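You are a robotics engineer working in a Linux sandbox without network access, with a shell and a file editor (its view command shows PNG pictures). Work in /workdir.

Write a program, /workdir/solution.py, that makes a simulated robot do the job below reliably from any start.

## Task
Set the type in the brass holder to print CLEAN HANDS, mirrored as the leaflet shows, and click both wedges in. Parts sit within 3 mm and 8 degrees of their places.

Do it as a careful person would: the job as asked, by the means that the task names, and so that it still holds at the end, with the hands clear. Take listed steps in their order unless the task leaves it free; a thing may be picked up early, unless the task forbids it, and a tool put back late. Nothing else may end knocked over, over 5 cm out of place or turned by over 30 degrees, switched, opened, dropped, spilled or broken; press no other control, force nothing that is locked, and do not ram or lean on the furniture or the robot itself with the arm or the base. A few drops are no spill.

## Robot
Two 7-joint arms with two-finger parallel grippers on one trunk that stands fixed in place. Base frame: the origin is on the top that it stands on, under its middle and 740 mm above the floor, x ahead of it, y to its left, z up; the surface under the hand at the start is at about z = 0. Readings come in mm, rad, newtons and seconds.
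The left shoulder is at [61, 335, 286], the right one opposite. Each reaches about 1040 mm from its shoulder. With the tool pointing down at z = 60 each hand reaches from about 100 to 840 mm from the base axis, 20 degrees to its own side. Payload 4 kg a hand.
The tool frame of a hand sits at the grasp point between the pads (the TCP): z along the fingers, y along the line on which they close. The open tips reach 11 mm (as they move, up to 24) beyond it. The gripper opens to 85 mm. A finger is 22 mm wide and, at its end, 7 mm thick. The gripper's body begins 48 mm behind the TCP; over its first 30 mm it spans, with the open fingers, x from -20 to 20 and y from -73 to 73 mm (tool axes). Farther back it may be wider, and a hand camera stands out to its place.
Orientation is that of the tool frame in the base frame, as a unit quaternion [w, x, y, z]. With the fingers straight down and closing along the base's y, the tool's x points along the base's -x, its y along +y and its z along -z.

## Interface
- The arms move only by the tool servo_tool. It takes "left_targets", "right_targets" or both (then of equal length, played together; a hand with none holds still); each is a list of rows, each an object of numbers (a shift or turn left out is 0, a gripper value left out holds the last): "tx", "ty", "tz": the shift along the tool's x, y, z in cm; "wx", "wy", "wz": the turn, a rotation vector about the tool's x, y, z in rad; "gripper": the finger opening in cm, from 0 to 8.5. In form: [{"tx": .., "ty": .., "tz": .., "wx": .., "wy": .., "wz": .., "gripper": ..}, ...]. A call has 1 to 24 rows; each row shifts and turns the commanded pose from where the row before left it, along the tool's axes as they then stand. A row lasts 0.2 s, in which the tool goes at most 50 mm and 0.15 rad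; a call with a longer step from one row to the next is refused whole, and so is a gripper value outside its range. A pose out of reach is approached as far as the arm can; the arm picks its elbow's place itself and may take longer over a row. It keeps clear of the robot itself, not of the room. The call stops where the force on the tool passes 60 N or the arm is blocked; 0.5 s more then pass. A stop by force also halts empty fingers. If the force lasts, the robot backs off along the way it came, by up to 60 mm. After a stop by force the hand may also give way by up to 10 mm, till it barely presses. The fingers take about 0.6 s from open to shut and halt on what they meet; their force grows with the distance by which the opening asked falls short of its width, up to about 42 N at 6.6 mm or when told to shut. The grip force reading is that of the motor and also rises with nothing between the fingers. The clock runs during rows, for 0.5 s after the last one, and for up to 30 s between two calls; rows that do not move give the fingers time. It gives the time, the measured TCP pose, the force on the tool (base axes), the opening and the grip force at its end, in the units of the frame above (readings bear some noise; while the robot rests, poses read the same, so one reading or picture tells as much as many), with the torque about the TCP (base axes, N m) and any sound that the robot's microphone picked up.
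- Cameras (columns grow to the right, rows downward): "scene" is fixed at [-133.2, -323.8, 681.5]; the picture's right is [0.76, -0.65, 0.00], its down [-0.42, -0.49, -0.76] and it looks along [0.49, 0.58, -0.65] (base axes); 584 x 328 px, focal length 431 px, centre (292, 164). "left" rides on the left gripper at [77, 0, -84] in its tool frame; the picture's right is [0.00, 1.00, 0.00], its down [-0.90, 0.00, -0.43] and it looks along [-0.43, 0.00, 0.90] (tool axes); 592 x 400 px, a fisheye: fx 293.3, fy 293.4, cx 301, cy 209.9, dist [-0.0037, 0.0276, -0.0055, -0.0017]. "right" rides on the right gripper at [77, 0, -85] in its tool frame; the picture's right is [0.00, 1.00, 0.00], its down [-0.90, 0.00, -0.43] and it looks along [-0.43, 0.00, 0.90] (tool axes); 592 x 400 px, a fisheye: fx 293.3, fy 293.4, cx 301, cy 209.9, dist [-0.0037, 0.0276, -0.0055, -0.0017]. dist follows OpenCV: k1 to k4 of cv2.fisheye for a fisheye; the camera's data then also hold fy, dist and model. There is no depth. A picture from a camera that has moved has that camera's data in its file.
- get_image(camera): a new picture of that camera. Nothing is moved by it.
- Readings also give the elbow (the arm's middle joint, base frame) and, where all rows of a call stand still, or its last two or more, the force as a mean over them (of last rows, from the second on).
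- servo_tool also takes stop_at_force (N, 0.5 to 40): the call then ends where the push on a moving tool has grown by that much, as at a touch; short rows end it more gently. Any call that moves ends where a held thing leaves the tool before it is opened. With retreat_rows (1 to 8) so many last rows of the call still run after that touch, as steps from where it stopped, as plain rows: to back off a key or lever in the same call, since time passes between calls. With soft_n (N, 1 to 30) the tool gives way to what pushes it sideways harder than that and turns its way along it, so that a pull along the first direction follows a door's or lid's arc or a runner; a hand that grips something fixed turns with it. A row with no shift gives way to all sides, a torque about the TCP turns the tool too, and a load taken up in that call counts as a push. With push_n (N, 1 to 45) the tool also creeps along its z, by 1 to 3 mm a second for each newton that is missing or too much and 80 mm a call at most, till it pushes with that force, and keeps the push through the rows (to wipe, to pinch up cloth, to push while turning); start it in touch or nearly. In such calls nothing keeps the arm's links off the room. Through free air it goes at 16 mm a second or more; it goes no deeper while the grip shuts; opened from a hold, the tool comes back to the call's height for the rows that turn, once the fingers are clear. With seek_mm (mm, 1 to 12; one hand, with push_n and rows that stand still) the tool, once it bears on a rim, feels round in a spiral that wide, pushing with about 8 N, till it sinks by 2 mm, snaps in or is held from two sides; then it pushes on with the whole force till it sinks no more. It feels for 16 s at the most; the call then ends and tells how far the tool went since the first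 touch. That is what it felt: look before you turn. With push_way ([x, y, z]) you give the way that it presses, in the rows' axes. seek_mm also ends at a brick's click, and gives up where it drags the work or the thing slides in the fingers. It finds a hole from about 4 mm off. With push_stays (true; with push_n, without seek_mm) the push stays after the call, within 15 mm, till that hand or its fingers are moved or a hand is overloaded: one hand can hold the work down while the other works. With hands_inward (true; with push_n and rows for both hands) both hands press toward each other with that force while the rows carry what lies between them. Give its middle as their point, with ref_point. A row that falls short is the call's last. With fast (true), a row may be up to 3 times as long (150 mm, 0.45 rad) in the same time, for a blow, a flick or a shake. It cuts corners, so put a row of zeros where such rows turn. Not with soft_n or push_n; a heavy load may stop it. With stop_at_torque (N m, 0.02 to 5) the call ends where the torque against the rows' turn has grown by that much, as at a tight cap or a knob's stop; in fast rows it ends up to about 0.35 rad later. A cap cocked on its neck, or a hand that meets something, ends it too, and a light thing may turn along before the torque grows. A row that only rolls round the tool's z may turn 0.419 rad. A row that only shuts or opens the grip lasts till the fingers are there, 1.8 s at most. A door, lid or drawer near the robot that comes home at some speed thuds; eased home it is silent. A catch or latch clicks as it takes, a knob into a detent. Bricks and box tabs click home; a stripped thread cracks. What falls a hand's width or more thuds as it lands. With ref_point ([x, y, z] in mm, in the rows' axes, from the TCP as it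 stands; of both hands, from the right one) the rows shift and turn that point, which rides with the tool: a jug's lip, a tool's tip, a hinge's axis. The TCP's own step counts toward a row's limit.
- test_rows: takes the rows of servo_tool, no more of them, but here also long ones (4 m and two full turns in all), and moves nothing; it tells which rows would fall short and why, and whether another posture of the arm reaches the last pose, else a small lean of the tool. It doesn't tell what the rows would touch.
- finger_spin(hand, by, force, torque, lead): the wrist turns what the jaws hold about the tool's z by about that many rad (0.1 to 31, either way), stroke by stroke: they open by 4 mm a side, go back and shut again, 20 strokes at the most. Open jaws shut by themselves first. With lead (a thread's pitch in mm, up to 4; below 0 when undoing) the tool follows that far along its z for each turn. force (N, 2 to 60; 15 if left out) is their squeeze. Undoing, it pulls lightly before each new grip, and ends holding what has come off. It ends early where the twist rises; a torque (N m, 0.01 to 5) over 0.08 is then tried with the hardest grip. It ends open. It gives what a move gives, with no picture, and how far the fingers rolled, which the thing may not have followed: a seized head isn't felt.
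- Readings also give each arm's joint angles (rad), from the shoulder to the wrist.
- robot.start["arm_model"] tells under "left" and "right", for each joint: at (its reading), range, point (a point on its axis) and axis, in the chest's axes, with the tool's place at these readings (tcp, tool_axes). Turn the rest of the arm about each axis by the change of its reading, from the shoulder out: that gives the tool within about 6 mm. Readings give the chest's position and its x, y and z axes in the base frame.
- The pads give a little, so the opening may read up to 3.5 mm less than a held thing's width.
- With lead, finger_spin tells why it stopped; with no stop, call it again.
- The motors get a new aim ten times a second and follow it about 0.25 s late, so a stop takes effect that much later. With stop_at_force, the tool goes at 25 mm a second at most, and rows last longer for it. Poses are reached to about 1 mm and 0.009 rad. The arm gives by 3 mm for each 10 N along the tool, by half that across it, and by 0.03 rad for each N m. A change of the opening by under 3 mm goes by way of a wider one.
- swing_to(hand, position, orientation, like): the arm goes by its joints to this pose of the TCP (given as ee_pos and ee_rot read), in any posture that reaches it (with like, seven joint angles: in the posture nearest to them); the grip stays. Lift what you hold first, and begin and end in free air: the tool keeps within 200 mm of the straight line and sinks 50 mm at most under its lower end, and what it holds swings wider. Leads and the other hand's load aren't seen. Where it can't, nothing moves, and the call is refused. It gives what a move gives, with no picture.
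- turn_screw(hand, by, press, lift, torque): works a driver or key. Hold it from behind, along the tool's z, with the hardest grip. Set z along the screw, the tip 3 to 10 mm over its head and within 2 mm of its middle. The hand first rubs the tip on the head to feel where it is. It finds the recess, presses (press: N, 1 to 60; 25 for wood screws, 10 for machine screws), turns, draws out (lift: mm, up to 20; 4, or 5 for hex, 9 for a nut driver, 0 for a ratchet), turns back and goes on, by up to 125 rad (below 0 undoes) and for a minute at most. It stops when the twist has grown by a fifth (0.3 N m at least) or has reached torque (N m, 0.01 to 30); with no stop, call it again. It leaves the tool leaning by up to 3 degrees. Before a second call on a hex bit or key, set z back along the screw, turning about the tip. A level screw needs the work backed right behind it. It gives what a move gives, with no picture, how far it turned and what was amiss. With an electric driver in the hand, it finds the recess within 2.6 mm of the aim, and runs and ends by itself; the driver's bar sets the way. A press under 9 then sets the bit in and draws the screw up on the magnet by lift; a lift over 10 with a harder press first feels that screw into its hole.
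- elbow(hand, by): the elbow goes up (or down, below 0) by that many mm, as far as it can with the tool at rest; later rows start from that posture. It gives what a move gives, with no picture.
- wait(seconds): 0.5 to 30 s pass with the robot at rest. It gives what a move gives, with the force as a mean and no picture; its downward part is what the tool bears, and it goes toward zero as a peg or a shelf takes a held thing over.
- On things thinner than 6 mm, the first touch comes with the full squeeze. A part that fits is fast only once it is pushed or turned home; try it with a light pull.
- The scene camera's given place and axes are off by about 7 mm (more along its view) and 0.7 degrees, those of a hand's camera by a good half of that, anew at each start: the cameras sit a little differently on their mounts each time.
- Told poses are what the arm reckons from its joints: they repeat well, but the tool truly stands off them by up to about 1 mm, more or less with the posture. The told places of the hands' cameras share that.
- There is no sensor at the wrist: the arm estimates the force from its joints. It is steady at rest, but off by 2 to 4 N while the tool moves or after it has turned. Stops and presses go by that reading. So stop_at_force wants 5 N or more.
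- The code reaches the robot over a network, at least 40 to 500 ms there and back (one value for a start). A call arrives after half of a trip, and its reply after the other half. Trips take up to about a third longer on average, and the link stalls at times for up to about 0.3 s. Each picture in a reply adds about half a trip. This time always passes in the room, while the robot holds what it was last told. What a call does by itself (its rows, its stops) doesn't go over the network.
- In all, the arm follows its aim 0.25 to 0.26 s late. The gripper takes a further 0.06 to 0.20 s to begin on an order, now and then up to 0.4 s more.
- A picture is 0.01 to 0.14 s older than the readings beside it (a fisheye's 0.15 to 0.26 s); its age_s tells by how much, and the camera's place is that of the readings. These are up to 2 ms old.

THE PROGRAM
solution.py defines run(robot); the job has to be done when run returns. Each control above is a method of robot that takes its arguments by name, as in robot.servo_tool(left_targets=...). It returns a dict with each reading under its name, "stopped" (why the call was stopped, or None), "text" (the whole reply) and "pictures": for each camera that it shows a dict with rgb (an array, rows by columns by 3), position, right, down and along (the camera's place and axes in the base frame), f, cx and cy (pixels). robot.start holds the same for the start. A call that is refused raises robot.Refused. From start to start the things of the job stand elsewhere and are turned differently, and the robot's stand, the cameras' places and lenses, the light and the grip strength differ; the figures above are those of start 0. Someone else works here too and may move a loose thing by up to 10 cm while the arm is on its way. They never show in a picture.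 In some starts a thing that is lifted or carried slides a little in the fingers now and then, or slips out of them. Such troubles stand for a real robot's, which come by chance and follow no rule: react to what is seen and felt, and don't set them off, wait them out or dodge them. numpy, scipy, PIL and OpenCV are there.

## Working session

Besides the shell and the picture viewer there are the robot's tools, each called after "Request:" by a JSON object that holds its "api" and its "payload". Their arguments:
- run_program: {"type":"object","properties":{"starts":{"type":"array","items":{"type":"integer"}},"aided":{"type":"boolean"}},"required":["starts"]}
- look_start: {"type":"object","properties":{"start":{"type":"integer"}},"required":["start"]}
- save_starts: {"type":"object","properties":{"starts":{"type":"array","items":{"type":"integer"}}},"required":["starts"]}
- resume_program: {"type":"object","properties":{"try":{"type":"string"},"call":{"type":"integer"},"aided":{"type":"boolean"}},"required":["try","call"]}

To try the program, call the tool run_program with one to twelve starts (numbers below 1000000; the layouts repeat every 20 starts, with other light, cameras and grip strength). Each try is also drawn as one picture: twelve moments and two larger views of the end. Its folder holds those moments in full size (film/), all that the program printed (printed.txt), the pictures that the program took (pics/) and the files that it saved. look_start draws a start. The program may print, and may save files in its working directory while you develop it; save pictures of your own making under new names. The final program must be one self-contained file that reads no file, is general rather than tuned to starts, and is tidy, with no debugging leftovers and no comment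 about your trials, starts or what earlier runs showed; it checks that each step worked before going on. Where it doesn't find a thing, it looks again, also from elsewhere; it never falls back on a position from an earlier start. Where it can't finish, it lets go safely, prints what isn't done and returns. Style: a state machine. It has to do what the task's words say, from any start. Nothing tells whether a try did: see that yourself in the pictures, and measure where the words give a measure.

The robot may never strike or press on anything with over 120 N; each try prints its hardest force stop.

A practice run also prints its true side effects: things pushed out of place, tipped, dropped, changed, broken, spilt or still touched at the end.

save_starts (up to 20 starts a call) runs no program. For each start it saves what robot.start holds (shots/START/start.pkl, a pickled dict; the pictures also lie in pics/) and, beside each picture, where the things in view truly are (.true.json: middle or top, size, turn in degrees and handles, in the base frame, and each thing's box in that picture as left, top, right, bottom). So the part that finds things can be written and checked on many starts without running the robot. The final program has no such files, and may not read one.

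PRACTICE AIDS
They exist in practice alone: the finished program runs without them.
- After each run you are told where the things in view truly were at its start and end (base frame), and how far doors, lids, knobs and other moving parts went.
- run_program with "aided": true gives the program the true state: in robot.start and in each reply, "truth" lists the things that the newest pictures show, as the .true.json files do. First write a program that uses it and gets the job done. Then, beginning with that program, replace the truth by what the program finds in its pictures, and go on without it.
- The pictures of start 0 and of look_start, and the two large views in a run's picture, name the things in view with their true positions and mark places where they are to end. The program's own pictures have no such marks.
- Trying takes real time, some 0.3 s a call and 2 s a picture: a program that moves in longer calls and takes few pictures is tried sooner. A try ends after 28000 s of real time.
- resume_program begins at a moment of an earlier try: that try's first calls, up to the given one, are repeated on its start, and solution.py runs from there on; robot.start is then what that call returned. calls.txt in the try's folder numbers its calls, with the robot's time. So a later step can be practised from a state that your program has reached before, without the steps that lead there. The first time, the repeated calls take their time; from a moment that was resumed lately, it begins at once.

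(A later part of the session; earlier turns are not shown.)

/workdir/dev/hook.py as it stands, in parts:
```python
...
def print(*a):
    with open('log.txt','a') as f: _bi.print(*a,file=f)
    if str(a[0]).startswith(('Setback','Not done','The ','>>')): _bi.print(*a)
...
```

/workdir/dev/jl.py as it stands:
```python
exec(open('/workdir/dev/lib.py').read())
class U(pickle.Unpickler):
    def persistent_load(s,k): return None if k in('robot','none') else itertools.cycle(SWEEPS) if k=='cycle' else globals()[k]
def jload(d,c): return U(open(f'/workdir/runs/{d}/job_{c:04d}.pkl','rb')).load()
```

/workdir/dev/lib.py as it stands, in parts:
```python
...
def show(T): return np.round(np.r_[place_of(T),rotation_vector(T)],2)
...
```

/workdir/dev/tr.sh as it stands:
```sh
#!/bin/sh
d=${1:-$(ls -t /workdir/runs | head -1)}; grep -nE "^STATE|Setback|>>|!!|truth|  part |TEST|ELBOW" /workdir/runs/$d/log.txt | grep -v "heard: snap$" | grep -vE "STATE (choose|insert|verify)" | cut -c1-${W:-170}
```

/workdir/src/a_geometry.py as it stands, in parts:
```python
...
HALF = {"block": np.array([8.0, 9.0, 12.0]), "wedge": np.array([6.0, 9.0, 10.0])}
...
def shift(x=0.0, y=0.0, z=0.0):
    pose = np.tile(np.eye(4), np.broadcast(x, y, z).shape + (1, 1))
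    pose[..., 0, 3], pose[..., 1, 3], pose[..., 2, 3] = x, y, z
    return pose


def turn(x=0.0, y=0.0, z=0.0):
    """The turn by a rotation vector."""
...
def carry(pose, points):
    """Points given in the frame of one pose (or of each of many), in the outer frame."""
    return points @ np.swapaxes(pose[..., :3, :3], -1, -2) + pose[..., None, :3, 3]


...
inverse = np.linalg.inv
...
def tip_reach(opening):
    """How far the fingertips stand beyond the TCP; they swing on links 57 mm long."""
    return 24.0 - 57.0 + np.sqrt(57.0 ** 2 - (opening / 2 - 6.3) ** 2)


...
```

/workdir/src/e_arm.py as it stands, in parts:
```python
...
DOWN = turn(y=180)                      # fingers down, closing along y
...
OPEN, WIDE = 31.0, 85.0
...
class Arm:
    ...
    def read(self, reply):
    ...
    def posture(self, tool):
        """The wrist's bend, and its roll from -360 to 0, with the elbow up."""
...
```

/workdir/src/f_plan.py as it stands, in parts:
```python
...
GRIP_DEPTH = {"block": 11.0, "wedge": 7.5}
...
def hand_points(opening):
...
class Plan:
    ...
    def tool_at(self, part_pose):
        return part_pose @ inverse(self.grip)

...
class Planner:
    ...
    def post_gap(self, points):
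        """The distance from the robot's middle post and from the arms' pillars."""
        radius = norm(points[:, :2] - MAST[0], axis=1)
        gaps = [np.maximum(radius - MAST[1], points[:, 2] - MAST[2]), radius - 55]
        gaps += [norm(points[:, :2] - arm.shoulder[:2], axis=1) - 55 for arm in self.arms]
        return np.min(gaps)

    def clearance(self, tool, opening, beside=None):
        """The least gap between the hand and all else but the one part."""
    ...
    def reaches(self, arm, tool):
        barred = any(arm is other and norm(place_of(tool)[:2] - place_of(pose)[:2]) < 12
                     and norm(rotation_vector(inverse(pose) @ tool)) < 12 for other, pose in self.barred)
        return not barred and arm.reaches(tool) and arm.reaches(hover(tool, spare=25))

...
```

Request:
{"api": "resume_program", "payload": {"try": "027_start22", "call": 247, "aided": true}}

```text
start 22: the program ran to its end; ended at 1931 s after 1222 calls; force stops 0; side effects: none; picture: runs/030_start22/film.png
truly, at the start (base frame, mm): heart type block middle [462.0, -27.0, 18.0], turned -133.0 degrees; letter n type block middle [446.0, -78.0, 18.0], turned 157.0 degrees; letter a type block middle [425.0, 111.0, 18.0], turned 89.0 degrees; letter e type block middle [404.0, 356.0, 18.0], turned 53.0 degrees; letter l type block middle [396.0, 49.0, 18.0], turned -50.0 degrees; letter c type block middle [471.0, 315.0, 18.0], turned 51.0 degrees; letter s type block middle [457.0, -158.0, 18.0], turned -12.0 degrees; letter d type block middle [417.0, 10.0, 18.0], turned -23.0 degrees; letter n type block middle [437.0, 188.0, 18.0], turned -175.0 degrees; letter a type block middle [239.0, -182.0, 18.0], turned 69.0 degrees; letter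 h type block middle [208.0, 159.0, 18.0], turned -69.0 degrees; heart type block middle [206.0, 30.0, 18.0], turned 168.0 degrees; locking wedge middle [201.0, 124.0, 16.0], turned -131.0 degrees; locking wedge middle [357.0, -57.0, 16.0], turned -146.0 degrees; letter y type block middle [398.0, -46.0, 18.0], turned -87.0 degrees; letter t type block middle [341.0, 214.0, 18.0], turned -90.0 degrees
truly, at the end (base frame, mm): heart type block middle [462.0, -27.0, 18.0], turned -133.0 degrees; letter n type block middle [446.0, -78.0, 18.0], turned 157.0 degrees; letter a type block middle [324.0, 99.0, 24.0], turned -90.0 degrees; letter e type block middle [324.0, 83.0, 24.0], turned -90.0 degrees; letter l type block middle [324.0, 67.0, 24.0], turned -90.0 degrees; letter c type block middle [324.0, 51.0, 24.0], turned -89.0 degrees; letter s type block middle [457.0, -158.0, 18.0], turned -12.0 degrees; letter d type block middle [417.0, 10.0, 18.0], turned -23.0 degrees; letter n type block middle [324.0, 115.0, 24.0], turned 90.0 degrees; letter a type block middle [239.0, -182.0, 18.0], turned 69.0 degrees; letter h type block middle [208.0, 159.0, 18.0], turned -69.0 degrees; heart type block middle [324.0, 131.0, 24.0], turned -90.0 degrees; locking wedge middle [259.0, 204.0, 15.0], turned 59.0 degrees; locking wedge middle [324.0, 36.0, 22.0], turned -90.0 degrees; letter t type block middle [341.0, 214.0, 18.0], turned -90.0 degrees; green work mat middle [359.0, 84.0, 3.0], turned -90.0 degrees
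>> dropped [-23.  10.  12.] call 251
Setback: test drop
>> dropped [19. -0. 12.] call 345
Setback: test drop
>> dropped [-5. 21. 12.] call 468
Setback: test drop
Setback: there is no room to grip a part
Setback: there is no room to grip a part
Setback: there is no room to grip a part
Setback: the fingers did not get the part
>> dropped [-27.  -3.  12.] call 879
Setback: test drop
Setback: the fingers did not get the part
>> dropped [-40.  -7.  12.] call 1114
Setback: test drop
>> dropped [-38.   6.  12.] call 1192
Setback: test drop
>> dropped [13. 13. 12.] call 1303
Setback: test drop
>> dropped [37.  1. 12.] call 1398
Setback: test drop
Not done: S in row 2
Not done: D in row 2
Not done: N in row 2
Not done: A in row 2
Not done: H in row 2
Not done: heart in row 2
Not done: wedge in row 2
```

```bash
cd /workdir; W=130 dev/tr.sh | grep -vE "ELBOW|out of reach, appr|STATE (recover|inspect|grasp|approach|bring)" | cut -d: -f2- | cut -c1-120
```

```text
>> dropped [-23.  10.  12.] call 251
Setback: test drop
STATE examine call 276 t 358 6 ('wedge', [283.0, 121.0, 25.0])
    part wedge [283.  120.8  25.7  54.6 -12.4 -66. ] 0.79
      truth wedge [284.0, 121.0, 27.0] -66.0 136 est-true [-1.  -0.2 -1.3]
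STATE set_down call 297 t 391 6 ('wedge', [283.0, 121.0, 26.0])
STATE examine call 319 t 419 6 ('wedge', [200.0, 123.0, 16.0])
    part wedge [200.2 123.2  16.    0.    0.   48.7] 0.87
      truth wedge [201.0, 124.0, 16.0] -131.0 0 est-true [-0.8 -0.8  0. ]
    part wedge [199.6 123.   16.    0.    0.   48.2] 0.8
      truth wedge [201.0, 124.0, 16.0] -131.0 0 est-true [-1.4 -1.   0. ]
>> dropped [19. -0. 12.] call 345
Setback: test drop
STATE examine call 368 t 476 6 ('wedge', [258.0, 205.0, 16.0])
    part wedge [257.2 202.8  15.   21.8 115.6 115.6] 0.84
      truth wedge [258.0, 204.0, 15.0] 156.0 90 est-true [-0.8 -1.2  0. ]
STATE set_down call 393 t 505 6 ('wedge', [257.0, 203.0, 15.0])
STATE examine call 399 t 515 6 ('wedge', [238.0, 225.0, 15.0])
    part wedge [239.9 223.9  15.   64.1  76.8  76.8] 0.87
      truth wedge [241.0, 225.0, 15.0] 101.0 90 est-true [-1.1 -1.1  0. ]
STATE set_down call 422 t 542 6 ('wedge', [240.0, 224.0, 15.0])
STATE examine call 432 t 556 6 ('wedge', [258.0, 245.0, 16.0])
    part wedge [257.7 244.9  16.    0.    0.   59.1] 0.85
      truth wedge [258.0, 245.0, 16.0] -121.0 0 est-true [-0.3 -0.1  0. ]
    part wedge [ 257.1  243.3   16.    -0.    -0.  -121.3] 0.86
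      truth wedge [258.0, 245.0, 16.0] -121.0 0 est-true [-0.9 -1.7  0. ]
>> dropped [-5. 21. 12.] call 468
Setback: test drop
STATE examine call 502 t 643 3 ('wedge', [327.0, 75.0, 42.0])
Setback: there is no room to grip a part
STATE examine call 517 t 697 3 ('wedge', [327.0, 75.0, 42.0])
Setback: there is no room to grip a part
STATE examine call 532 t 738 3 ('wedge', [327.0, 76.0, 42.0])
Setback: there is no room to grip a part
STATE examine call 547 t 779 3 ('wedge', [327.0, 75.0, 42.0])
    part wedge [326.6  74.9  42.4 -42.5  87.4  44.9] 0.8
      truth wedge [328.0, 76.0, 42.0] 90.0 95 est-true [-1.4 -1.1  0.4]
Setback: the fingers did not get the part
STATE examine call 593 t 856 3 (None, [324.0, 97.0, 43.0])
    part None [ 324.3   97.4   43.2 -113.   118.6   33.6] 0.63
      truth A [324.0, 99.0, 24.0] -90.0 0 est-true [ 0.3 -1.6 19.2]
STATE examine call 616 t 877 3 (None, [324.0, 57.0, 37.0])
    part C [323.3  49.3  24.   -0.   -0.  -90.9] 0.95
      truth C [324.0, 50.0, 24.0] -90.0 0 est-true [-0.7 -0.7  0. ]
STATE set_down call 637 t 900 3 ('C', [323.0, 49.0, 24.0])
STATE examine call 651 t 915 3 (None, [324.0, 77.0, 31.0])
    part E [323.6  83.1  24.    0.    0.  -88.8] 0.93
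      truth E [324.0, 82.0, 24.0] -90.0 0 est-true [-0.4  1.1  0. ]
STATE examine call 668 t 933 4 (None, [319.0, -39.0, 22.0])
    part L [319.7 -38.2  18.   -0.   -0.  -99.2] 0.95
      truth L [320.0, -38.0, 18.0] -99.0 0 est-true [-0.3 -0.2  0. ]
STATE set_down call 690 t 963 4 ('L', [320.0, -38.0, 18.0])
    part L [257.6 -95.8  18.   -0.   -0.  -99.8] 0.95
      truth L [258.0, -96.0, 18.0] -100.0 0 est-true [-0.4  0.2  0. ]
STATE examine call 706 t 984 4 ('L', [258.0, -96.0, 18.0])
    part L [257.5 -96.3  18.   -0.   -0.  -98.9] 0.97
      truth L [258.0, -96.0, 18.0] -100.0 0 est-true [-0.5 -0.3  0. ]
STATE set_down call 729 t 1008 4 ('L', [257.0, -96.0, 18.0])
    part L [297.8 -55.   18.   -0.   -0.  -99.9] 0.93
      truth L [298.0, -55.0, 18.0] -100.0 0 est-true [-0.2  0.   0. ]
STATE examine call 738 t 1018 4 ('L', [298.0, -55.0, 18.0])
    part L [297.3 -54.9  18.   -0.   -0.  -99.8] 0.96
      truth L [298.0, -55.0, 18.0] -100.0 0 est-true [-0.7  0.1  0. ]
STATE set_down call 762 t 1046 4 ('L', [297.0, -55.0, 18.0])
    part L [237.8 -33.9  18.    0.    0.  179.2] 0.91
      truth L [238.0, -34.0, 18.0] 179.0 0 est-true [-0.2  0.1  0. ]
      truth L [322.0, 67.0, 60.0] -90.0 1 est-true [ 0.5 -0.7 -1.5]
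    part C [294.1 -72.7  18.   -0.   -0.  -96.3] 0.93
      truth C [294.0, -72.0, 18.0] -97.0 0 est-true [ 0.1 -0.7  0. ]
      truth C [322.0, 53.0, 59.0] -90.0 1 est-true [ 0.7 -0.6 -0.3]
STATE examine call 818 t 1108 6 ('wedge', [240.0, 49.0, 15.0])
    part wedge [240.4  49.3  15.   88.5 -19.3 -19.3] 0.82
      truth wedge [241.0, 49.0, 15.0] 155.0 90 est-true [-0.6  0.3  0. ]
STATE set_down call 845 t 1141 6 ('wedge', [240.0, 49.0, 15.0])
STATE examine call 853 t 1154 6 ('wedge', [238.0, -35.0, 16.0])
    part wedge [236.7 -35.   16.    0.    0.   98.7] 0.85
      truth wedge [237.0, -35.0, 16.0] 99.0 0 est-true [-0.3  0.   0. ]
    part wedge [237.  -35.   16.    0.    0.  -79.6] 0.89
      truth wedge [237.0, -35.0, 16.0] 99.0 0 est-true [0. 0. 0.]
>> dropped [-27.  -3.  12.] call 879
Setback: test drop
STATE examine call 904 t 1214 6 ('wedge', [300.0, 128.0, 28.0])
    part wedge [ 301.6  127.5   28.   123.9    7.1 -123.9] 0.74
      truth wedge [301.0, 128.0, 28.0] 90.0 90 est-true [ 0.6 -0.5  0. ]
Setback: the fingers did not get the part
STATE examine call 956 t 1284 6 ('wedge', [301.0, 127.0, 28.0])
    part wedge [301.1 126.7  28.  -74.7  65.6  74.7] 0.81
      truth wedge [302.0, 128.0, 28.0] 89.0 90 est-true [-0.9 -1.3  0. ]
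STATE set_down call 977 t 1319 6 ('wedge', [301.0, 127.0, 28.0])
STATE examine call 1009 t 1373 6 ('wedge', [364.0, 95.0, 15.0])
    part wedge [ 363.3   97.    15.    17.7 -118.1 -118.1] 0.86
      truth wedge [364.0, 96.0, 15.0] -164.0 90 est-true [-0.7  1.   0. ]
STATE set_down call 1032 t 1401 6 ('wedge', [363.0, 97.0, 15.0])
STATE examine call 1038 t 1410 6 ('wedge', [398.0, 105.0, 15.0])
    part wedge [ 398.   104.6   15.    20.4 -116.5 -116.5] 0.88
      truth wedge [398.0, 104.0, 15.0] -161.0 90 est-true [-0.   0.6  0. ]
STATE set_down call 1067 t 1446 6 ('wedge', [398.0, 105.0, 15.0])
STATE examine call 1080 t 1465 6 ('wedge', [418.0, 85.0, 16.0])
    part wedge [417.7  83.   16.    0.    0.  159.5] 0.85
      truth wedge [418.0, 84.0, 16.0] -18.0 0 est-true [-0.3 -1.   0. ]
    part wedge [417.6  84.1  16.    0.    0.  -18.9] 0.85
      truth wedge [418.0, 84.0, 16.0] -18.0 0 est-true [-0.4  0.1  0. ]
>> dropped [-40.  -7.  12.] call 1114
Setback: test drop
STATE examine call 1137 t 1531 6 ('wedge', [297.0, 116.0, 32.0])
    part wedge [297.1 116.   32.    0.    0.  -83. ] 0.87
      truth wedge [298.0, 117.0, 32.0] -83.0 0 est-true [-0.9 -1.   0. ]
STATE set_down call 1154 t 1555 6 ('wedge', [297.0, 116.0, 32.0])
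STATE examine call 1168 t 1570 6 ('wedge', [398.0, 105.0, 16.0])
    part wedge [397.6 104.4  16.   -0.   -0.  -98.7] 0.83
      truth wedge [398.0, 105.0, 16.0] -99.0 0 est-true [-0.4 -0.6  0. ]
    part wedge [397.4 104.1  16.   -0.   -0.  -99.1] 0.87
      truth wedge [398.0, 105.0, 16.0] -99.0 0 est-true [-0.6 -0.9  0. ]
>> dropped [-38.   6.  12.] call 1192
Setback: test drop
STATE examine call 1215 t 1620 6 ('wedge', [235.0, 139.0, 15.0])
    part wedge [235.4 137.9  15.   64.4 -76.4 -76.4] 0.83
      truth wedge [236.0, 139.0, 15.0] -100.0 90 est-true [-0.6 -1.1  0. ]
STATE set_down call 1236 t 1644 6 ('wedge', [235.0, 138.0, 15.0])
STATE examine call 1242 t 1652 6 ('wedge', [218.0, 105.0, 15.0])
    part wedge [218.2 103.4  15.   65.2 -75.2 -75.2] 0.87
      truth wedge [219.0, 105.0, 15.0] -100.0 90 est-true [-0.8 -1.6  0. ]
STATE set_down call 1267 t 1682 6 ('wedge', [218.0, 103.0, 15.0])
STATE examine call 1275 t 1695 6 ('wedge', [218.0, 65.0, 16.0])
    part wedge [217.8  63.6  16.    0.    0.  102.6] 0.84
      truth wedge [219.0, 65.0, 16.0] -79.0 0 est-true [-1.2 -1.4  0. ]
    part wedge [218.7  63.6  16.    0.    0.  101.4] 0.87
      truth wedge [219.0, 65.0, 16.0] -79.0 0 est-true [-0.3 -1.4  0. ]
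>> dropped [13. 13. 12.] call 1303
Setback: test drop
STATE examine call 1326 t 1750 6 ('wedge', [295.0, 75.0, 31.0])
    part wedge [295.3  74.9  31.   60.8 -81.1 -81.1] 0.84
      truth wedge [296.0, 76.0, 31.0] -110.0 90 est-true [-0.7 -1.1  0. ]
STATE set_down call 1349 t 1782 6 ('wedge', [295.0, 75.0, 31.0])
STATE examine call 1367 t 1805 6 ('wedge', [398.0, 85.0, 16.0])
    part wedge [ 398.1   83.7   16.    -0.    -0.  -140.8] 0.87
      truth wedge [399.0, 85.0, 16.0] -139.0 0 est-true [-0.9 -1.3  0. ]
    part wedge [398.   85.8  16.    0.    0.   41.6] 0.85
      truth wedge [399.0, 85.0, 16.0] -139.0 0 est-true [-1.   0.8  0. ]
>> dropped [37.  1. 12.] call 1398
Setback: test drop
STATE examine call 1421 t 1870 6 ('wedge', [282.0, 60.0, 22.0])
    part wedge [282.2  59.5  22.    0.    0.  173.3] 0.8
      truth wedge [283.0, 59.0, 22.0] -7.0 0 est-true [-0.8  0.5  0. ]
    part wedge [282.5  59.7  22.    0.    0.  172.9] 0.78
      truth wedge [283.0, 59.0, 22.0] -7.0 0 est-true [-0.5  0.7  0. ]
      truth wedge [322.0, 35.0, 58.0] -90.0 1 est-true [ 0.5 -0.7  0.8]
STATE lock call 1457 t 1916 7 ('wedge', [282.0, 60.0, 22.0])
STATE finish call 1463 t 1923 7 ('wedge', [282.0, 60.0, 22.0])
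```

```bash
cd /workdir; awk '/STATE examine call 547/,/STATE recover/' runs/030_start22/log.txt | cut -c1-150 | tail -16; cat > /tmp/t.py <<'E'
exec(open('/workdir/dev/jl.py').read())
for d,c in (('030_start22',706),('030_start22',738),('027_start24',329)):
    job,st=jload(d,c); P=job.planner; part=job.part; slot=job.slot; print(d,c,st,show(part.pose),[(a and a.side,show(t)) for a,t in P.barred])
    half=HALF['block']; reach = shift(12.4 - half[0], 0, half[2] - GRIP_DEPTH[part.kind] + tip_reach(18))
    for arm in job.arms:
        for yaw in (0,180):
            plan=Plan(arm,part,inverse(reach@turn(z=yaw)@DOWN)); pick,put=plan.tool_at(part.pose),plan.tool_at(slot)
            print('  ',arm.side,yaw,P.reaches(arm,pick),np.round(arm.posture(pick)),P.reaches(arm,put),arm.reaches(put),np.round(arm.posture(put)),round(P.post_gap(carry(put,hand_points(OPEN)))),round(P.clearance(pick,26.,part),1))
E
python3 /tmp/t.py
```

```text
    mv r 786.8 [324.4  67.1  75. ] e [0.3 0.  0. ] [ 0.1 -0.4  0.1] F [0. 0. 3.] w 30.8 j [ 69  39  19  99 -17  44  34] [  43. -162.] el [163 -83 610]
    mv r 788.1 [322.1  66.5  75. ] e [ 0.5  0.  -0.1] [-0.   0.5  0.2] F [-1. -1.  3.] w 30.8
    pic 46 right examine
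    mv r 791.2 [319.4  77.   75. ] e [-0.6  0.2  0. ] [ 0.  -0.1 -0.3] F [-2. -1.  3.] w 30.8 j [ 83  44  41  98 -36  51 -36] [  44. -247.] el [105 -3
    mv r 792.8 [318.5  80.1  75. ] e [ 0.7 -0.4  0.2] [ 0.1 -0.   0.5] F [-1. -1.  3.] w 30.8 j [ 86  46  46  98 -40  54 -53] [  44. -267.] el [ 90 -2
    pic 47 right examine
    cpu 24.3
    part wedge [326.6  74.9  42.4 -42.5  87.4  44.9] 0.8
      truth wedge [328.0, 76.0, 42.0] 90.0 95 est-true [-1.4 -1.1  0.4]
STATE grasp call 560 t 793 3 ('wedge', [327.0, 75.0, 42.0])
    mv r 816.2 [325.4  75.7  71.7] e [-0.6 -0.   0.3] [-0.3  0.1  0.1] F [-1. -1.  3.] w 26.4 j [ 74  42  27  97 -24  47   5] [  44. -196.] el [144 -6
    mv r 817.6 [326.6  74.9  71. ] e [-0.  -0.  -0.2] [-0.1  0.1 -0.1] F [-2. -1.  3.] w 26.4
    mv r 818.6 [326.6  74.9  87. ] e [ 0.2  0.7 -0. ] [ 0.  -0.  -0.1] F [-1. -3.  1.] w 26.4
    mv r 820.1 [326.6  74.9  71. ] e [-0.1 -0.1 -0.8] [-0.1  0.1 -0.2] F [-0.  2.  2.] w 26.4
Setback: the fingers did not get the part
STATE recover call 568 t 823 3 ('wedge', [327.0, 75.0, 42.0])
030_start22 706 examine [257.65 -95.8   18.    -0.    -0.   -99.78] [(None, array([327.24,  75.45,  42.  , -43.7 ,  82.09,  43.7 ])), (None, array([326.98,  75.53,  42.  , -43.3 ,  82.24,  43.3 ])), (None, array([327.13,  75.12,  42.  , -43.72,  82.09,  43.72])), ('right', array([326.63,  74.92,  71.01, 159.46,  83.5 ,  -0.  ]))]
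   left 0 True [ 38. -34.] True True [ 27. -45.] 163 2.0
   left 180 True [  38. -214.] True True [  27. -225.] 163 2.0
   right 0 True [  18. -149.] True True [  39. -147.] 163 2.0
   right 180 True [  18. -329.] True True [  39. -327.] 163 2.0
030_start22 738 examine [297.77 -54.99  18.    -0.    -0.   -99.9 ] []
   left 0 True [ 36. -41.] True True [ 27. -45.] 163 3.4
   left 180 True [  36. -221.] True True [  27. -225.] 163 3.4
   right 0 True [  25. -149.] True True [  39. -147.] 163 3.4
   right 180 True [  25. -329.] True True [  39. -327.] 163 3.4
027_start24 329 examine [191.32 244.01  18.     0.     0.   -60.21] []
   left 0 False [   4. -206.] True True [ 16. -38.] 96 10.0
   left 180 False [  4. -26.] True True [  16. -218.] 96 12.0
   right 0 False [  53. -137.] True True [  39. -158.] 96 10.0
   right 180 False [  53. -317.] True True [  39. -338.] 96 12.0
```

```bash
cd /workdir && ls && ls dev && wc -l src/*.py && cat build.sh && cat dev/resume.txt
```

```text
build.sh
dev
pics
runs
shots
solution.py
src
start0
base.py
calib0.py
cam.py
drop.txt
e1.py
e2.py
e3.py
e4.py
ed.py
feat.py
glyphs.py
hook.py
jl.py
lib.py
mont.py
ok.py
r1.py
r2.py
r3.py
resume.txt
slips.py
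sum.sh
t1.py
t10.py
t11.py
t12.py
t13.py
t14.py
t15.py
t16.py
t17.py
t18.py
t19.py
t2.py
t20.py
t21.py
t22.py
t23.py
t3.py
t30.py
t31.py
t32.py
t33.py
t4.py
t5.py
t6.py
t7.py
t8.py
t9.py
tr.sh
vm.py
x1.py
x2.py
zoom.py
  127 src/a_geometry.py
  136 src/b_models.py
  284 src/c_vision.py
  255 src/d_scene.py
  162 src/e_arm.py
  277 src/f_plan.py
  513 src/g_job.py
 1754 total
#!/bin/sh
cd /workdir; cat src/[a-g]_*.py > solution.py; [ "$1" = final ] || cat dev/hook.py >> solution.py; python3 -c "import solution" && wc -l solution.py
027_start22 247 r3.py bring
```

```bash
cd /workdir && cat src/g_job.py
```

```text
# ---------------------------------------------------------------- the job

MOST_SETBACKS = 60
MOST_PRESSES = 3
MOST_TRIES = 40         # choices of a part without one more part in its seat
LEAD = 4.0              # how far from its neighbour in the row a part is lowered
SWEEPS = ((0, (410, 240), 175), (75, (340, 200), 135), (-30, (430, 270), 135), (40, (380, 220), 190))


@dataclass
class Seat:
    name: str
    pose: np.ndarray    # in the holder's frame, with the row pushed up to the plain end

    @property
    def kind(self):
        return "wedge" if self.name == "wedge" else "block"


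def seats():
    pitch = 2 * HALF["block"][0]
    for names, y in zip(ROWS, SLOT_Y):
        for i, name in enumerate(names[:-1]):
            yield Seat(name, shift(-SLOT_HALF[0] + (i + 0.5) * pitch, y, HALF["block"][2] - SLOT_DEPTH))
        yield Seat("wedge", shift(pitch * len(names[:-1]) / 2, y, HALF["wedge"][2] - SLOT_DEPTH))


class Job:
    """A state machine: each state is a method that gives the next state."""

    def __init__(self, robot):
        self.robot = robot
        self.arms = [Arm(robot, "left"), Arm(robot, "right")]
        self.arm = self.arms[0]     # the one at work; the other waits at home
        self.scene = Scene()
        self.planner = Planner(self.scene, self.arms)
        self.seats = list(seats())
        self.sweeps = itertools.cycle(SWEEPS)
        self.part = None            # the part being fetched
        self.plan = None
        self.doubt = None           # a place to look at again before the next part is chosen
        self.surveyed = False
        self.inspection_due = False
        self.faults = []
        self.setbacks = self.tries = self.searches = self.insertions = self.presses = self.furthest = 0
        self.first = self.begin

    def run(self):
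        state = self.first
        while state:
            try:
                state = state()
            except (Setback, self.robot.Refused) as setback:
                print("Setback:", setback)
                self.setbacks += 1
                state = self.recover if self.setbacks < MOST_SETBACKS else self.finish

    # ------------------------------------------------------------ helpers

    @property
    def seat(self):
        return self.seats[len(self.scene.seated)]

    @property
    def slot(self):
        return self.scene.holder @ self.seat.pose

    @property
    def wedges(self):
        return [part for part in self.scene.seated if part.kind == "wedge"]

    @property
    def locked(self):
        return sum(arm.clicks for arm in self.arms) >= len(self.wedges)

    @property
    def free_arms(self):
        """The arms that may be used now, the one at work first."""
        return [self.arm] + [arm for arm in self.arms if arm is not self.arm and self.arm.load is None]

    def use(self, arm):
        if arm is not self.arm:
            self.travel(self.arm.home)
            self.arm = arm

    def travel(self, goal, opening=None):
        """Goes to a pose in free air, leg by leg, so that the elbow can't swing far out."""
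        arm = self.arm
        if arm.bend < 0 or arm.refusals > 2:
            arm.unfold()
        poses = self.planner.route(arm, arm.aim, goal, arm.load)
        for first in range(0, len(poses), 10):
            leg = poses[first:first + 10]
            if arm.bend < 22 or arm.elbow_strays(leg[-1]) or not arm.can_follow(leg):
                arm.raise_elbow()
                if not arm.can_follow(leg):
                    self.planner.barred.append((arm, goal))
                    raise Setback("a pose is out of reach")
            arm.move(*leg, opening=opening, rest=int(leg[-1] is goal))

    def look_from(self, tool, opening=OPEN):
        self.travel(tool, opening if self.arm.load is None else None)
        return self.arm.look()

    def look_round(self, place, height, count):
        """Views of a place from several sides, by the arm at work unless the other gets round it better."""
        arm, tools = max(((arm, self.planner.viewpoints(arm, place, height, count)) for arm in self.free_arms),
                         key=lambda choice: min(len(choice[1]), 2))
        self.use(arm)
        return [self.look_from(tool, WIDE if height > 70 else OPEN) for tool in tools]

    def look_again(self, place, height=120, count=2):
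        """Brings the scene up to date round a place."""
        views = self.look_round(place, height, count)
        self.scene.forget_missing(views, height + 130)
        self.scene.scan(views, height + 170)

    def sweep_bench(self):
        """Views of the whole bench as (arm, view); each sweep takes them from other places."""
        offset, xs, height = next(self.sweeps)
        taken = []
        for arm, ys in zip(self.arms, ((400, 250, 100), (-50, -200, -350))):
            self.use(arm)
            for i, y in enumerate(ys):
                for x in xs[::1 - 2 * (i % 2)]:
                    tool = tool_pose((x, min(y + offset, 420), height), -90)
                    if self.planner.reaches(arm, tool):
                        taken.append((arm, self.look_from(tool, WIDE)))
        return taken

    def calibrate_camera(self):
        scene, arm = self.scene, self.arm
        middle = np.append(scene.holder[:2, 3], 80)
        views = []
        for yaw, aside in ((-90, (0, 30)), (-180, (25, -25)), (-180, (25, 25)), (-270, (0, -30))):
            tools = [tool_pose(middle + (*aside, 0), yaw, lean) @ shift(-77)
                     for lean in ((0, 0), (0, 10), (10 * arm.sign, 10), (15 * arm.sign, 20))]
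            views += [self.look_from(tool, WIDE) for tool in [t for t in tools if self.planner.reaches(arm, t)][:1]]
        if len(views) < 2:
            raise Setback("the holder is out of reach")
        correction, holder, match = calibrate(views, scene.holder)
        if match < 0.5:
            raise Setback("the holder is not where it was seen")
        arm.correction, scene.holder = correction, holder
        for view in views:
            view.correct(correction)
        scene.orient_holder(views)

    def sits(self, part, seat):
        """Whether a measured part stands in that seat, the right way round."""
        off = inverse(self.scene.holder @ seat.pose) @ part.pose
        yaw = wrap(heading(off[:3, 0]))
        if seat.name in SAME_UPSIDE_DOWN:
            yaw = wrap(2 * yaw) / 2
        return (part.name == seat.name and part.standing and abs(yaw) < 7
                and (np.abs(place_of(off) - (1, 0, 0)) < (3.5, 2.5, 2.5)).all())

    def shows(self, view, seat):
        """Whether the view shows the right part in that seat."""
        part = Part(seat.kind, self.scene.holder @ seat.pose)
        if not best_views([view], part.place + (0, 0, 10)):
            return False
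        if seat.kind == "wedge":
            top = carry(part.pose, grid(span(3, 1), span(6, 1), [HALF["wedge"][2]]))
            return sample(view.colours["blue"], view.project(top)).mean() > 0.7
        return self.scene.remeasure(part, view) and self.sits(part, seat)

    def count_seated(self):
        self.scene.seated.append(Part(self.seat.kind, self.seat.pose, self.seat.name))
        self.doubt = None
        self.inspection_due = len(self.scene.seated) == len(self.seats) or self.seat.kind == "wedge"
        if len(self.scene.seated) > self.furthest:
            self.furthest = len(self.scene.seated)
            self.tries = self.searches = self.presses = 0
            self.planner.barred.clear()

    def mistrust(self, place):
        """Marks a place to be looked at again, and with it the type if that is near."""
        self.doubt = place
        self.inspection_due |= self.scene.off_holder(place)[0] < 20

    def let_go(self, opening):
        arm = self.arm
        self.doubt, arm.load = place_of(arm.tool @ arm.load), None
        arm.grip(opening)
        arm.move(hover(arm.aim), stride=10)

    # ------------------------------------------------------------ states: finding things

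    def begin(self):
        for arm in self.arms:
            arm.unfold()
        return self.survey

    def survey(self):
        """Finds the mat, the holder and the parts, and how each camera sits on its hand."""
        taken = self.sweep_bench()
        views = [view for _, view in taken]
        if not (self.scene.find_mat(views) and self.scene.find_holder(views)):
            raise Setback("the holder is not to be seen")
        for arm in self.arms[::-1]:
            self.use(arm)
            self.calibrate_camera()
        for arm, view in taken:
            view.correct(arm.correction)
        self.scene.find_mat(views)
        self.scene.scan(views)
        self.surveyed = True
        return self.choose

    def choose(self):
        """Picks the part to fetch next: first any that lies astray on the holder, then the next of the row."""
        scene = self.scene
        if self.doubt is not None:
            place, self.doubt = self.doubt, None
            self.look_again(place, 90, 3)
        if not self.locked and self.presses < MOST_PRESSES:
            return self.lock
        if self.inspection_due:
            return self.inspect
        self.tries += 1
        if len(scene.seated) == len(self.seats) or self.tries > MOST_TRIES:
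            return self.finish
        if self.tries % 12 == 0:
            self.planner.barred.clear()
        loose = [part for part in scene.loose if self.planner.tries_at(part) < 5]
        astray = [part for part in loose if scene.off_holder(part.place)[0] < 3]
        for part in astray:
            if self.sits(part, self.seat):
                scene.loose.remove(part)
                self.count_seated()
                return self.choose
        named = [part for part in loose if part.name == self.seat.name]
        unread = [part for part in loose if part.name is None and self.seat.kind == "block"]
        if astray:
            self.part = max(astray, key=lambda part: (inverse(scene.holder) @ part.pose)[:3, 3] @ (1, 0, 10))
        elif named or unread:
            self.part = min(named or unread, key=lambda part: (
                self.planner.tries_at(part), not part.standing, norm(part.place - place_of(self.arm.aim))))
        else:
            return self.search
        # Only close views from several sides tell which way up a wedge is.
        known = self.part in named and (self.part.kind == "block" or self.part.closely_seen)
        self.plan = known and self.planner.to_slot(self.part, self.slot, self.arms)
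        return self.approach if self.plan else self.examine

    def search(self):
        """Looks for a missing part: among doubtful readings, at faint traces, and all over the bench."""
        scene = self.scene
        wanted = [seat.name for seat in self.seats[len(scene.seated):]]
        names = [part.name for part in scene.loose]
        for part in scene.loose:
            if part.name in GLYPHS and not part.closely_seen and names.count(part.name) > max(
                    wanted.count(part.name), part.name in SPARES):
                part.name = None
        if self.seat.kind == "block" and names != [part.name for part in scene.loose]:
            return self.choose
        self.searches += 1
        hints = [hint for hint in scene.hints if all(norm(hint[1] - place_of(pose)) > 15 for _, pose, _ in scene.boxes())]
        if hints and self.searches % 4:
            place = max(hints, key=lambda hint: hint[0])[1]
            self.look_again(place, 60)
            scene.hints = [hint for hint in hints if norm(hint[1] - place) > 40]
        else:
            self.searches += -self.searches % 4
            if self.searches > 4 * len(SWEEPS):
                return self.finish
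            views = [view for _, view in self.sweep_bench()]
            scene.forget_missing(views, 300)
            scene.scan(views)
        return self.choose

    def approach(self):
        """Looks at a standing part from over its grip, and aims the grip by that picture."""
        scene, part, plan = self.scene, self.part, self.plan
        self.use(plan.arm)
        view = self.look_from(hover(plan.tool_at(plan.part.pose), spare=6))
        if not scene.remeasure(part, view):
            scene.loose.remove(part)
            self.look_again(part.place)
            return self.choose
        scene.forget_missing([view], 170)
        scene.scan([view], 200)
        self.plan = part.name == self.seat.name and self.planner.to_slot(part, self.slot, [self.arm])
        return self.grasp if self.plan else self.choose

    def examine(self):
        """Looks from several sides at a part that can't go straight into the holder."""
        scene, part = self.scene, self.part
        plan = self.planner.to_mat(part, self.slot, self.arms)
        self.use(plan.arm if plan else self.arm)
        views = self.look_round(part.place, 55, 3)
        scene.loose.remove(part)
        scene.forget_missing(views, 190)
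        scene.scan(views, 220)
        found = [other for other in scene.loose if norm(other.place - part.place) < 20]
        if not found:
            self.look_again(part.place)
            return self.choose
        self.part = part = min(found, key=lambda other: norm(other.place - part.place))
        part.closely_seen = True
        astray = scene.off_holder(part.place)[0] < 3
        if part.name == self.seat.name:
            if self.planner.to_slot(part, self.slot, self.arms) or self.sits(part, self.seat):
                return self.choose
        elif part.name and not astray:
            return self.choose
        self.plan = self.planner.to_mat(part, self.slot, [self.arm]) or self.planner.to_mat(part, self.slot, self.arms)
        if not self.plan:
            self.planner.barred.append((None, part.pose))
            raise Setback("there is no room to grip a part")
        self.use(self.plan.arm)
        return self.grasp

    def relocate(self):
        """Finds the holder again after it was moved."""
        scene = self.scene
        last = scene.holder
        scene.loose = [part for part in scene.loose if scene.off_holder(part.place)[0] > 10]
        views = self.look_round(place_of(last), 190, 3)
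        if not (scene.track_holder(views, 16) or scene.find_holder(views) and scene.track_holder(views, 16)):
            scene.holder = last
            raise Setback("the holder is not to be seen")
        scene.orient_holder(views)
        scene.forget_missing(views, 300)
        scene.scan(views)
        self.inspection_due = True
        return self.choose if self.arm.load is None else self.bring

    # ------------------------------------------------------------ states: moving parts

    def grasp(self):
        arm, plan = self.arm, self.plan
        tool = plan.tool_at(plan.part.pose)
        over = hover(tool)
        if norm(rotation_vector(inverse(arm.aim) @ over)) > 10 or norm((over - arm.aim)[:2, 3]) > 10:
            self.travel(over, plan.opening)
        self.scene.loose.remove(self.part)
        self.mistrust(self.part.place)
        self.insertions = 0
        arm.move(raised(tool, 16), opening=plan.opening, stride=12)
        stopped = arm.follow([tool], stride=4, stop_at_force=10)
        if not stopped:
            arm.grip(0)
        if stopped or not plan.least_width < arm.opening < plan.width + 1.5:
            self.planner.barred.append((arm, tool))
            arm.grip(plan.opening)
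            raise Setback("the fingers did not get the part")
        arm.load = plan.grip = moved_to(plan.grip, place_of(inverse(arm.tool) @ plan.part.pose) * (1, 0, 1))
        arm.move(hover(arm.aim, arm.load), stride=5, stop_at_force=15)
        self.doubt = None
        return self.bring if plan.goal is None else self.set_down

    def put_aside(self):
        """Finds a spot on the mat for a held part that can't go where it was meant to."""
        arm, plan = self.arm, self.plan
        plan.part.pose = arm.aim @ plan.grip
        spots = self.planner.free_spots(plan.part)
        rests = min(RESTS, key=lambda rest: plan.tool_at(rest)[2, 2]), moved_to(plan.part.pose, 0)
        for rise, rest in itertools.product((0, 6), rests):
            aside = self.planner.with_goal(plan, rest, [spot + (0, 0, rise) for spot in spots])
            if aside:
                self.plan = aside
                return self.set_down
        self.planner.barred.clear()
        raise Setback("there is no room to set a part down")

    def set_down(self):
        arm, plan = self.arm, self.plan
        tool = plan.tool_at(plan.goal)
        self.travel(hover(tool, arm.load))
        arm.move(raised(tool, 10), stride=5, stop_at_force=10)
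        arm.follow([raised(tool, -1)], stride=1.5, stop_at_force=8)
        self.let_go(plan.opening)
        if plan.face_on:
            self.scene.loose.append(Part(plan.part.kind, plan.goal, plan.part.name))
            self.doubt = None
        return self.choose

    def bring(self):
        """Carries the part over its seat, and measures both the holder and the part in the fingers."""
        arm, scene, plan = self.arm, self.scene, self.plan
        view = self.look_from(hover(plan.tool_at(self.slot), arm.load))
        self.insertions += 1
        if not scene.track_holder([view]):
            return self.relocate if self.insertions < 3 else self.put_aside
        grip, match = measure_held(view, plan.part)
        if match < (0.8 if plan.part.kind == "block" else 0.55):
            raise Setback("the part does not show in the fingers")
        arm.load = plan.grip = grip
        tips = carry(inverse(grip), grid((-11, 11), [0], [tip_reach(plan.width)]))
        half = HALF[plan.part.kind]
        toward_row = (tips[:, 0] * np.sign(tips[:, 0].mean())).min()
        if toward_row < -half[0] - 1.5 or tips[:, 2].min() < SLOT_DEPTH - half[2] + 0.5 or grip[2, 2] > -0.96:
            return self.put_aside
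        return self.insert

    def insert(self):
        """Lowers the part clear of its neighbour and slides it up to it: a block in the slot, a wedge above the rim."""
        arm, plan = self.arm, self.plan
        block = self.seat.kind == "block"
        entry = LEAD if block else 0.3

        def tool(along, up):
            return plan.tool_at(self.slot @ shift(along, 0, up))

        self.inspection_due = True
        arm.move(tool(LEAD, 29), stride=6)
        arm.move(tool(LEAD, SLOT_DEPTH + 3), stride=4, stop_at_force=10)
        if not block:
            arm.move(tool(entry, SLOT_DEPTH + 3), stride=1.5)
        stopped = arm.follow([tool(entry, 2)], stride=1.5, stop_at_force=14)
        height = (arm.aim - tool(entry, 0))[2, 3] if stopped else 1.0
        if height > 5.5 or arm.lost_load:
            raise Setback(stopped)
        if block:
            arm.move(tool(-1.3, height), stride=1.5)
        self.let_go(26)
        return self.verify

    def verify(self):
        """Looks whether the part stands in its seat."""
        seat = self.seat
        view = self.look_from(raised(self.arm.aim @ shift(-25), 8))
        self.scene.track_holder([view])
        if not self.shows(view, seat):
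            raise Setback("the part does not show in its seat")
        self.count_seated()
        return self.lock if seat.kind == "wedge" else self.choose

    def lock(self):
        """Presses the wedges home till they click: with shut fingertips, as opening a grip can pull one loose."""
        scene = self.scene
        self.presses += 1
        for wedge in self.wedges[::-1]:
            arm, tips = self.planner.to_press(wedge, self.free_arms)
            self.use(arm)
            if not scene.track_holder([self.look_from(hover(scene.holder @ tips), 0)]):
                return self.relocate
            tool = scene.holder @ tips
            arm.move(raised(tool, 6), stride=4, stop_at_force=10)
            for depth in (2.5, 4.5, 7):
                arm.move(*[raised(tool, -depth)] * 3, raised(tool, 6), stride=1.5)
                if self.locked:
                    break
            arm.move(hover(tool))
            if self.locked:
                return self.choose
        raise Setback("a wedge did not click")

    def inspect(self):
        """Looks over all that is seated; blocks that are out of place and not locked in count as loose again."""
        scene = self.scene
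        views = self.look_round(place_of(scene.holder), 80, 2)
        if not scene.track_holder(views):
            return self.relocate
        self.faults = []
        for i, seat in enumerate(self.seats[:len(scene.seated)]):
            if any(self.shows(view, seat) for view in views):
                continue
            views += self.look_round(place_of(scene.holder @ seat.pose), 55, 2)
            if any(self.shows(view, seat) for view in views[-2:]):
                continue
            if any(part.kind == "wedge" for part in scene.seated[i:]):
                self.faults.append(seat)
            else:
                del scene.seated[i:]
                break
        scene.scan(views, 220)
        self.inspection_due = False
        return self.choose

    # ------------------------------------------------------------ states: setbacks and the end

    def recover(self):
        """Backs off upward, finds out whether the part is still held, and looks where something went wrong."""
        arm = self.arm
        arm.read(self.robot.wait(seconds=1))
        if arm.lost_load:
            self.mistrust(place_of(arm.tool @ arm.load))
            arm.load = None
        arm.aim = arm.tool
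        clear = hover(arm.aim, arm.load)
        if arm.follow([clear], stride=5, stop_at_force=25):     # an arm that bears on something falls short at first
            arm.move(clear, stride=5, stop_at_force=25)
        if not self.surveyed:
            return self.survey
        if arm.load is not None:
            self.insertions += 1
            return self.bring if self.plan.goal is None and self.insertions < 4 else self.put_aside
        return self.choose

    def finish(self):
        """Sets down what is still held, takes the hand away and tells how the job stands."""
        try:
            if self.arm.load is not None:
                self.put_aside()()
            self.travel(self.arm.home)
        except (Setback, self.robot.Refused) as setback:
            print("The hand did not get home:", setback)
        undone = self.faults + self.seats[len(self.scene.seated):]
        for seat in undone:
            print(f"Not done: {seat.name} in row {1 + SLOT_Y.index(seat.pose[1, 3])}")
        if not self.locked:
            print("Not done: a wedge has not clicked in")
        elif not undone:
            print("The type is set and both wedges have clicked in.")


def run(robot):
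    Job(robot).run()
```

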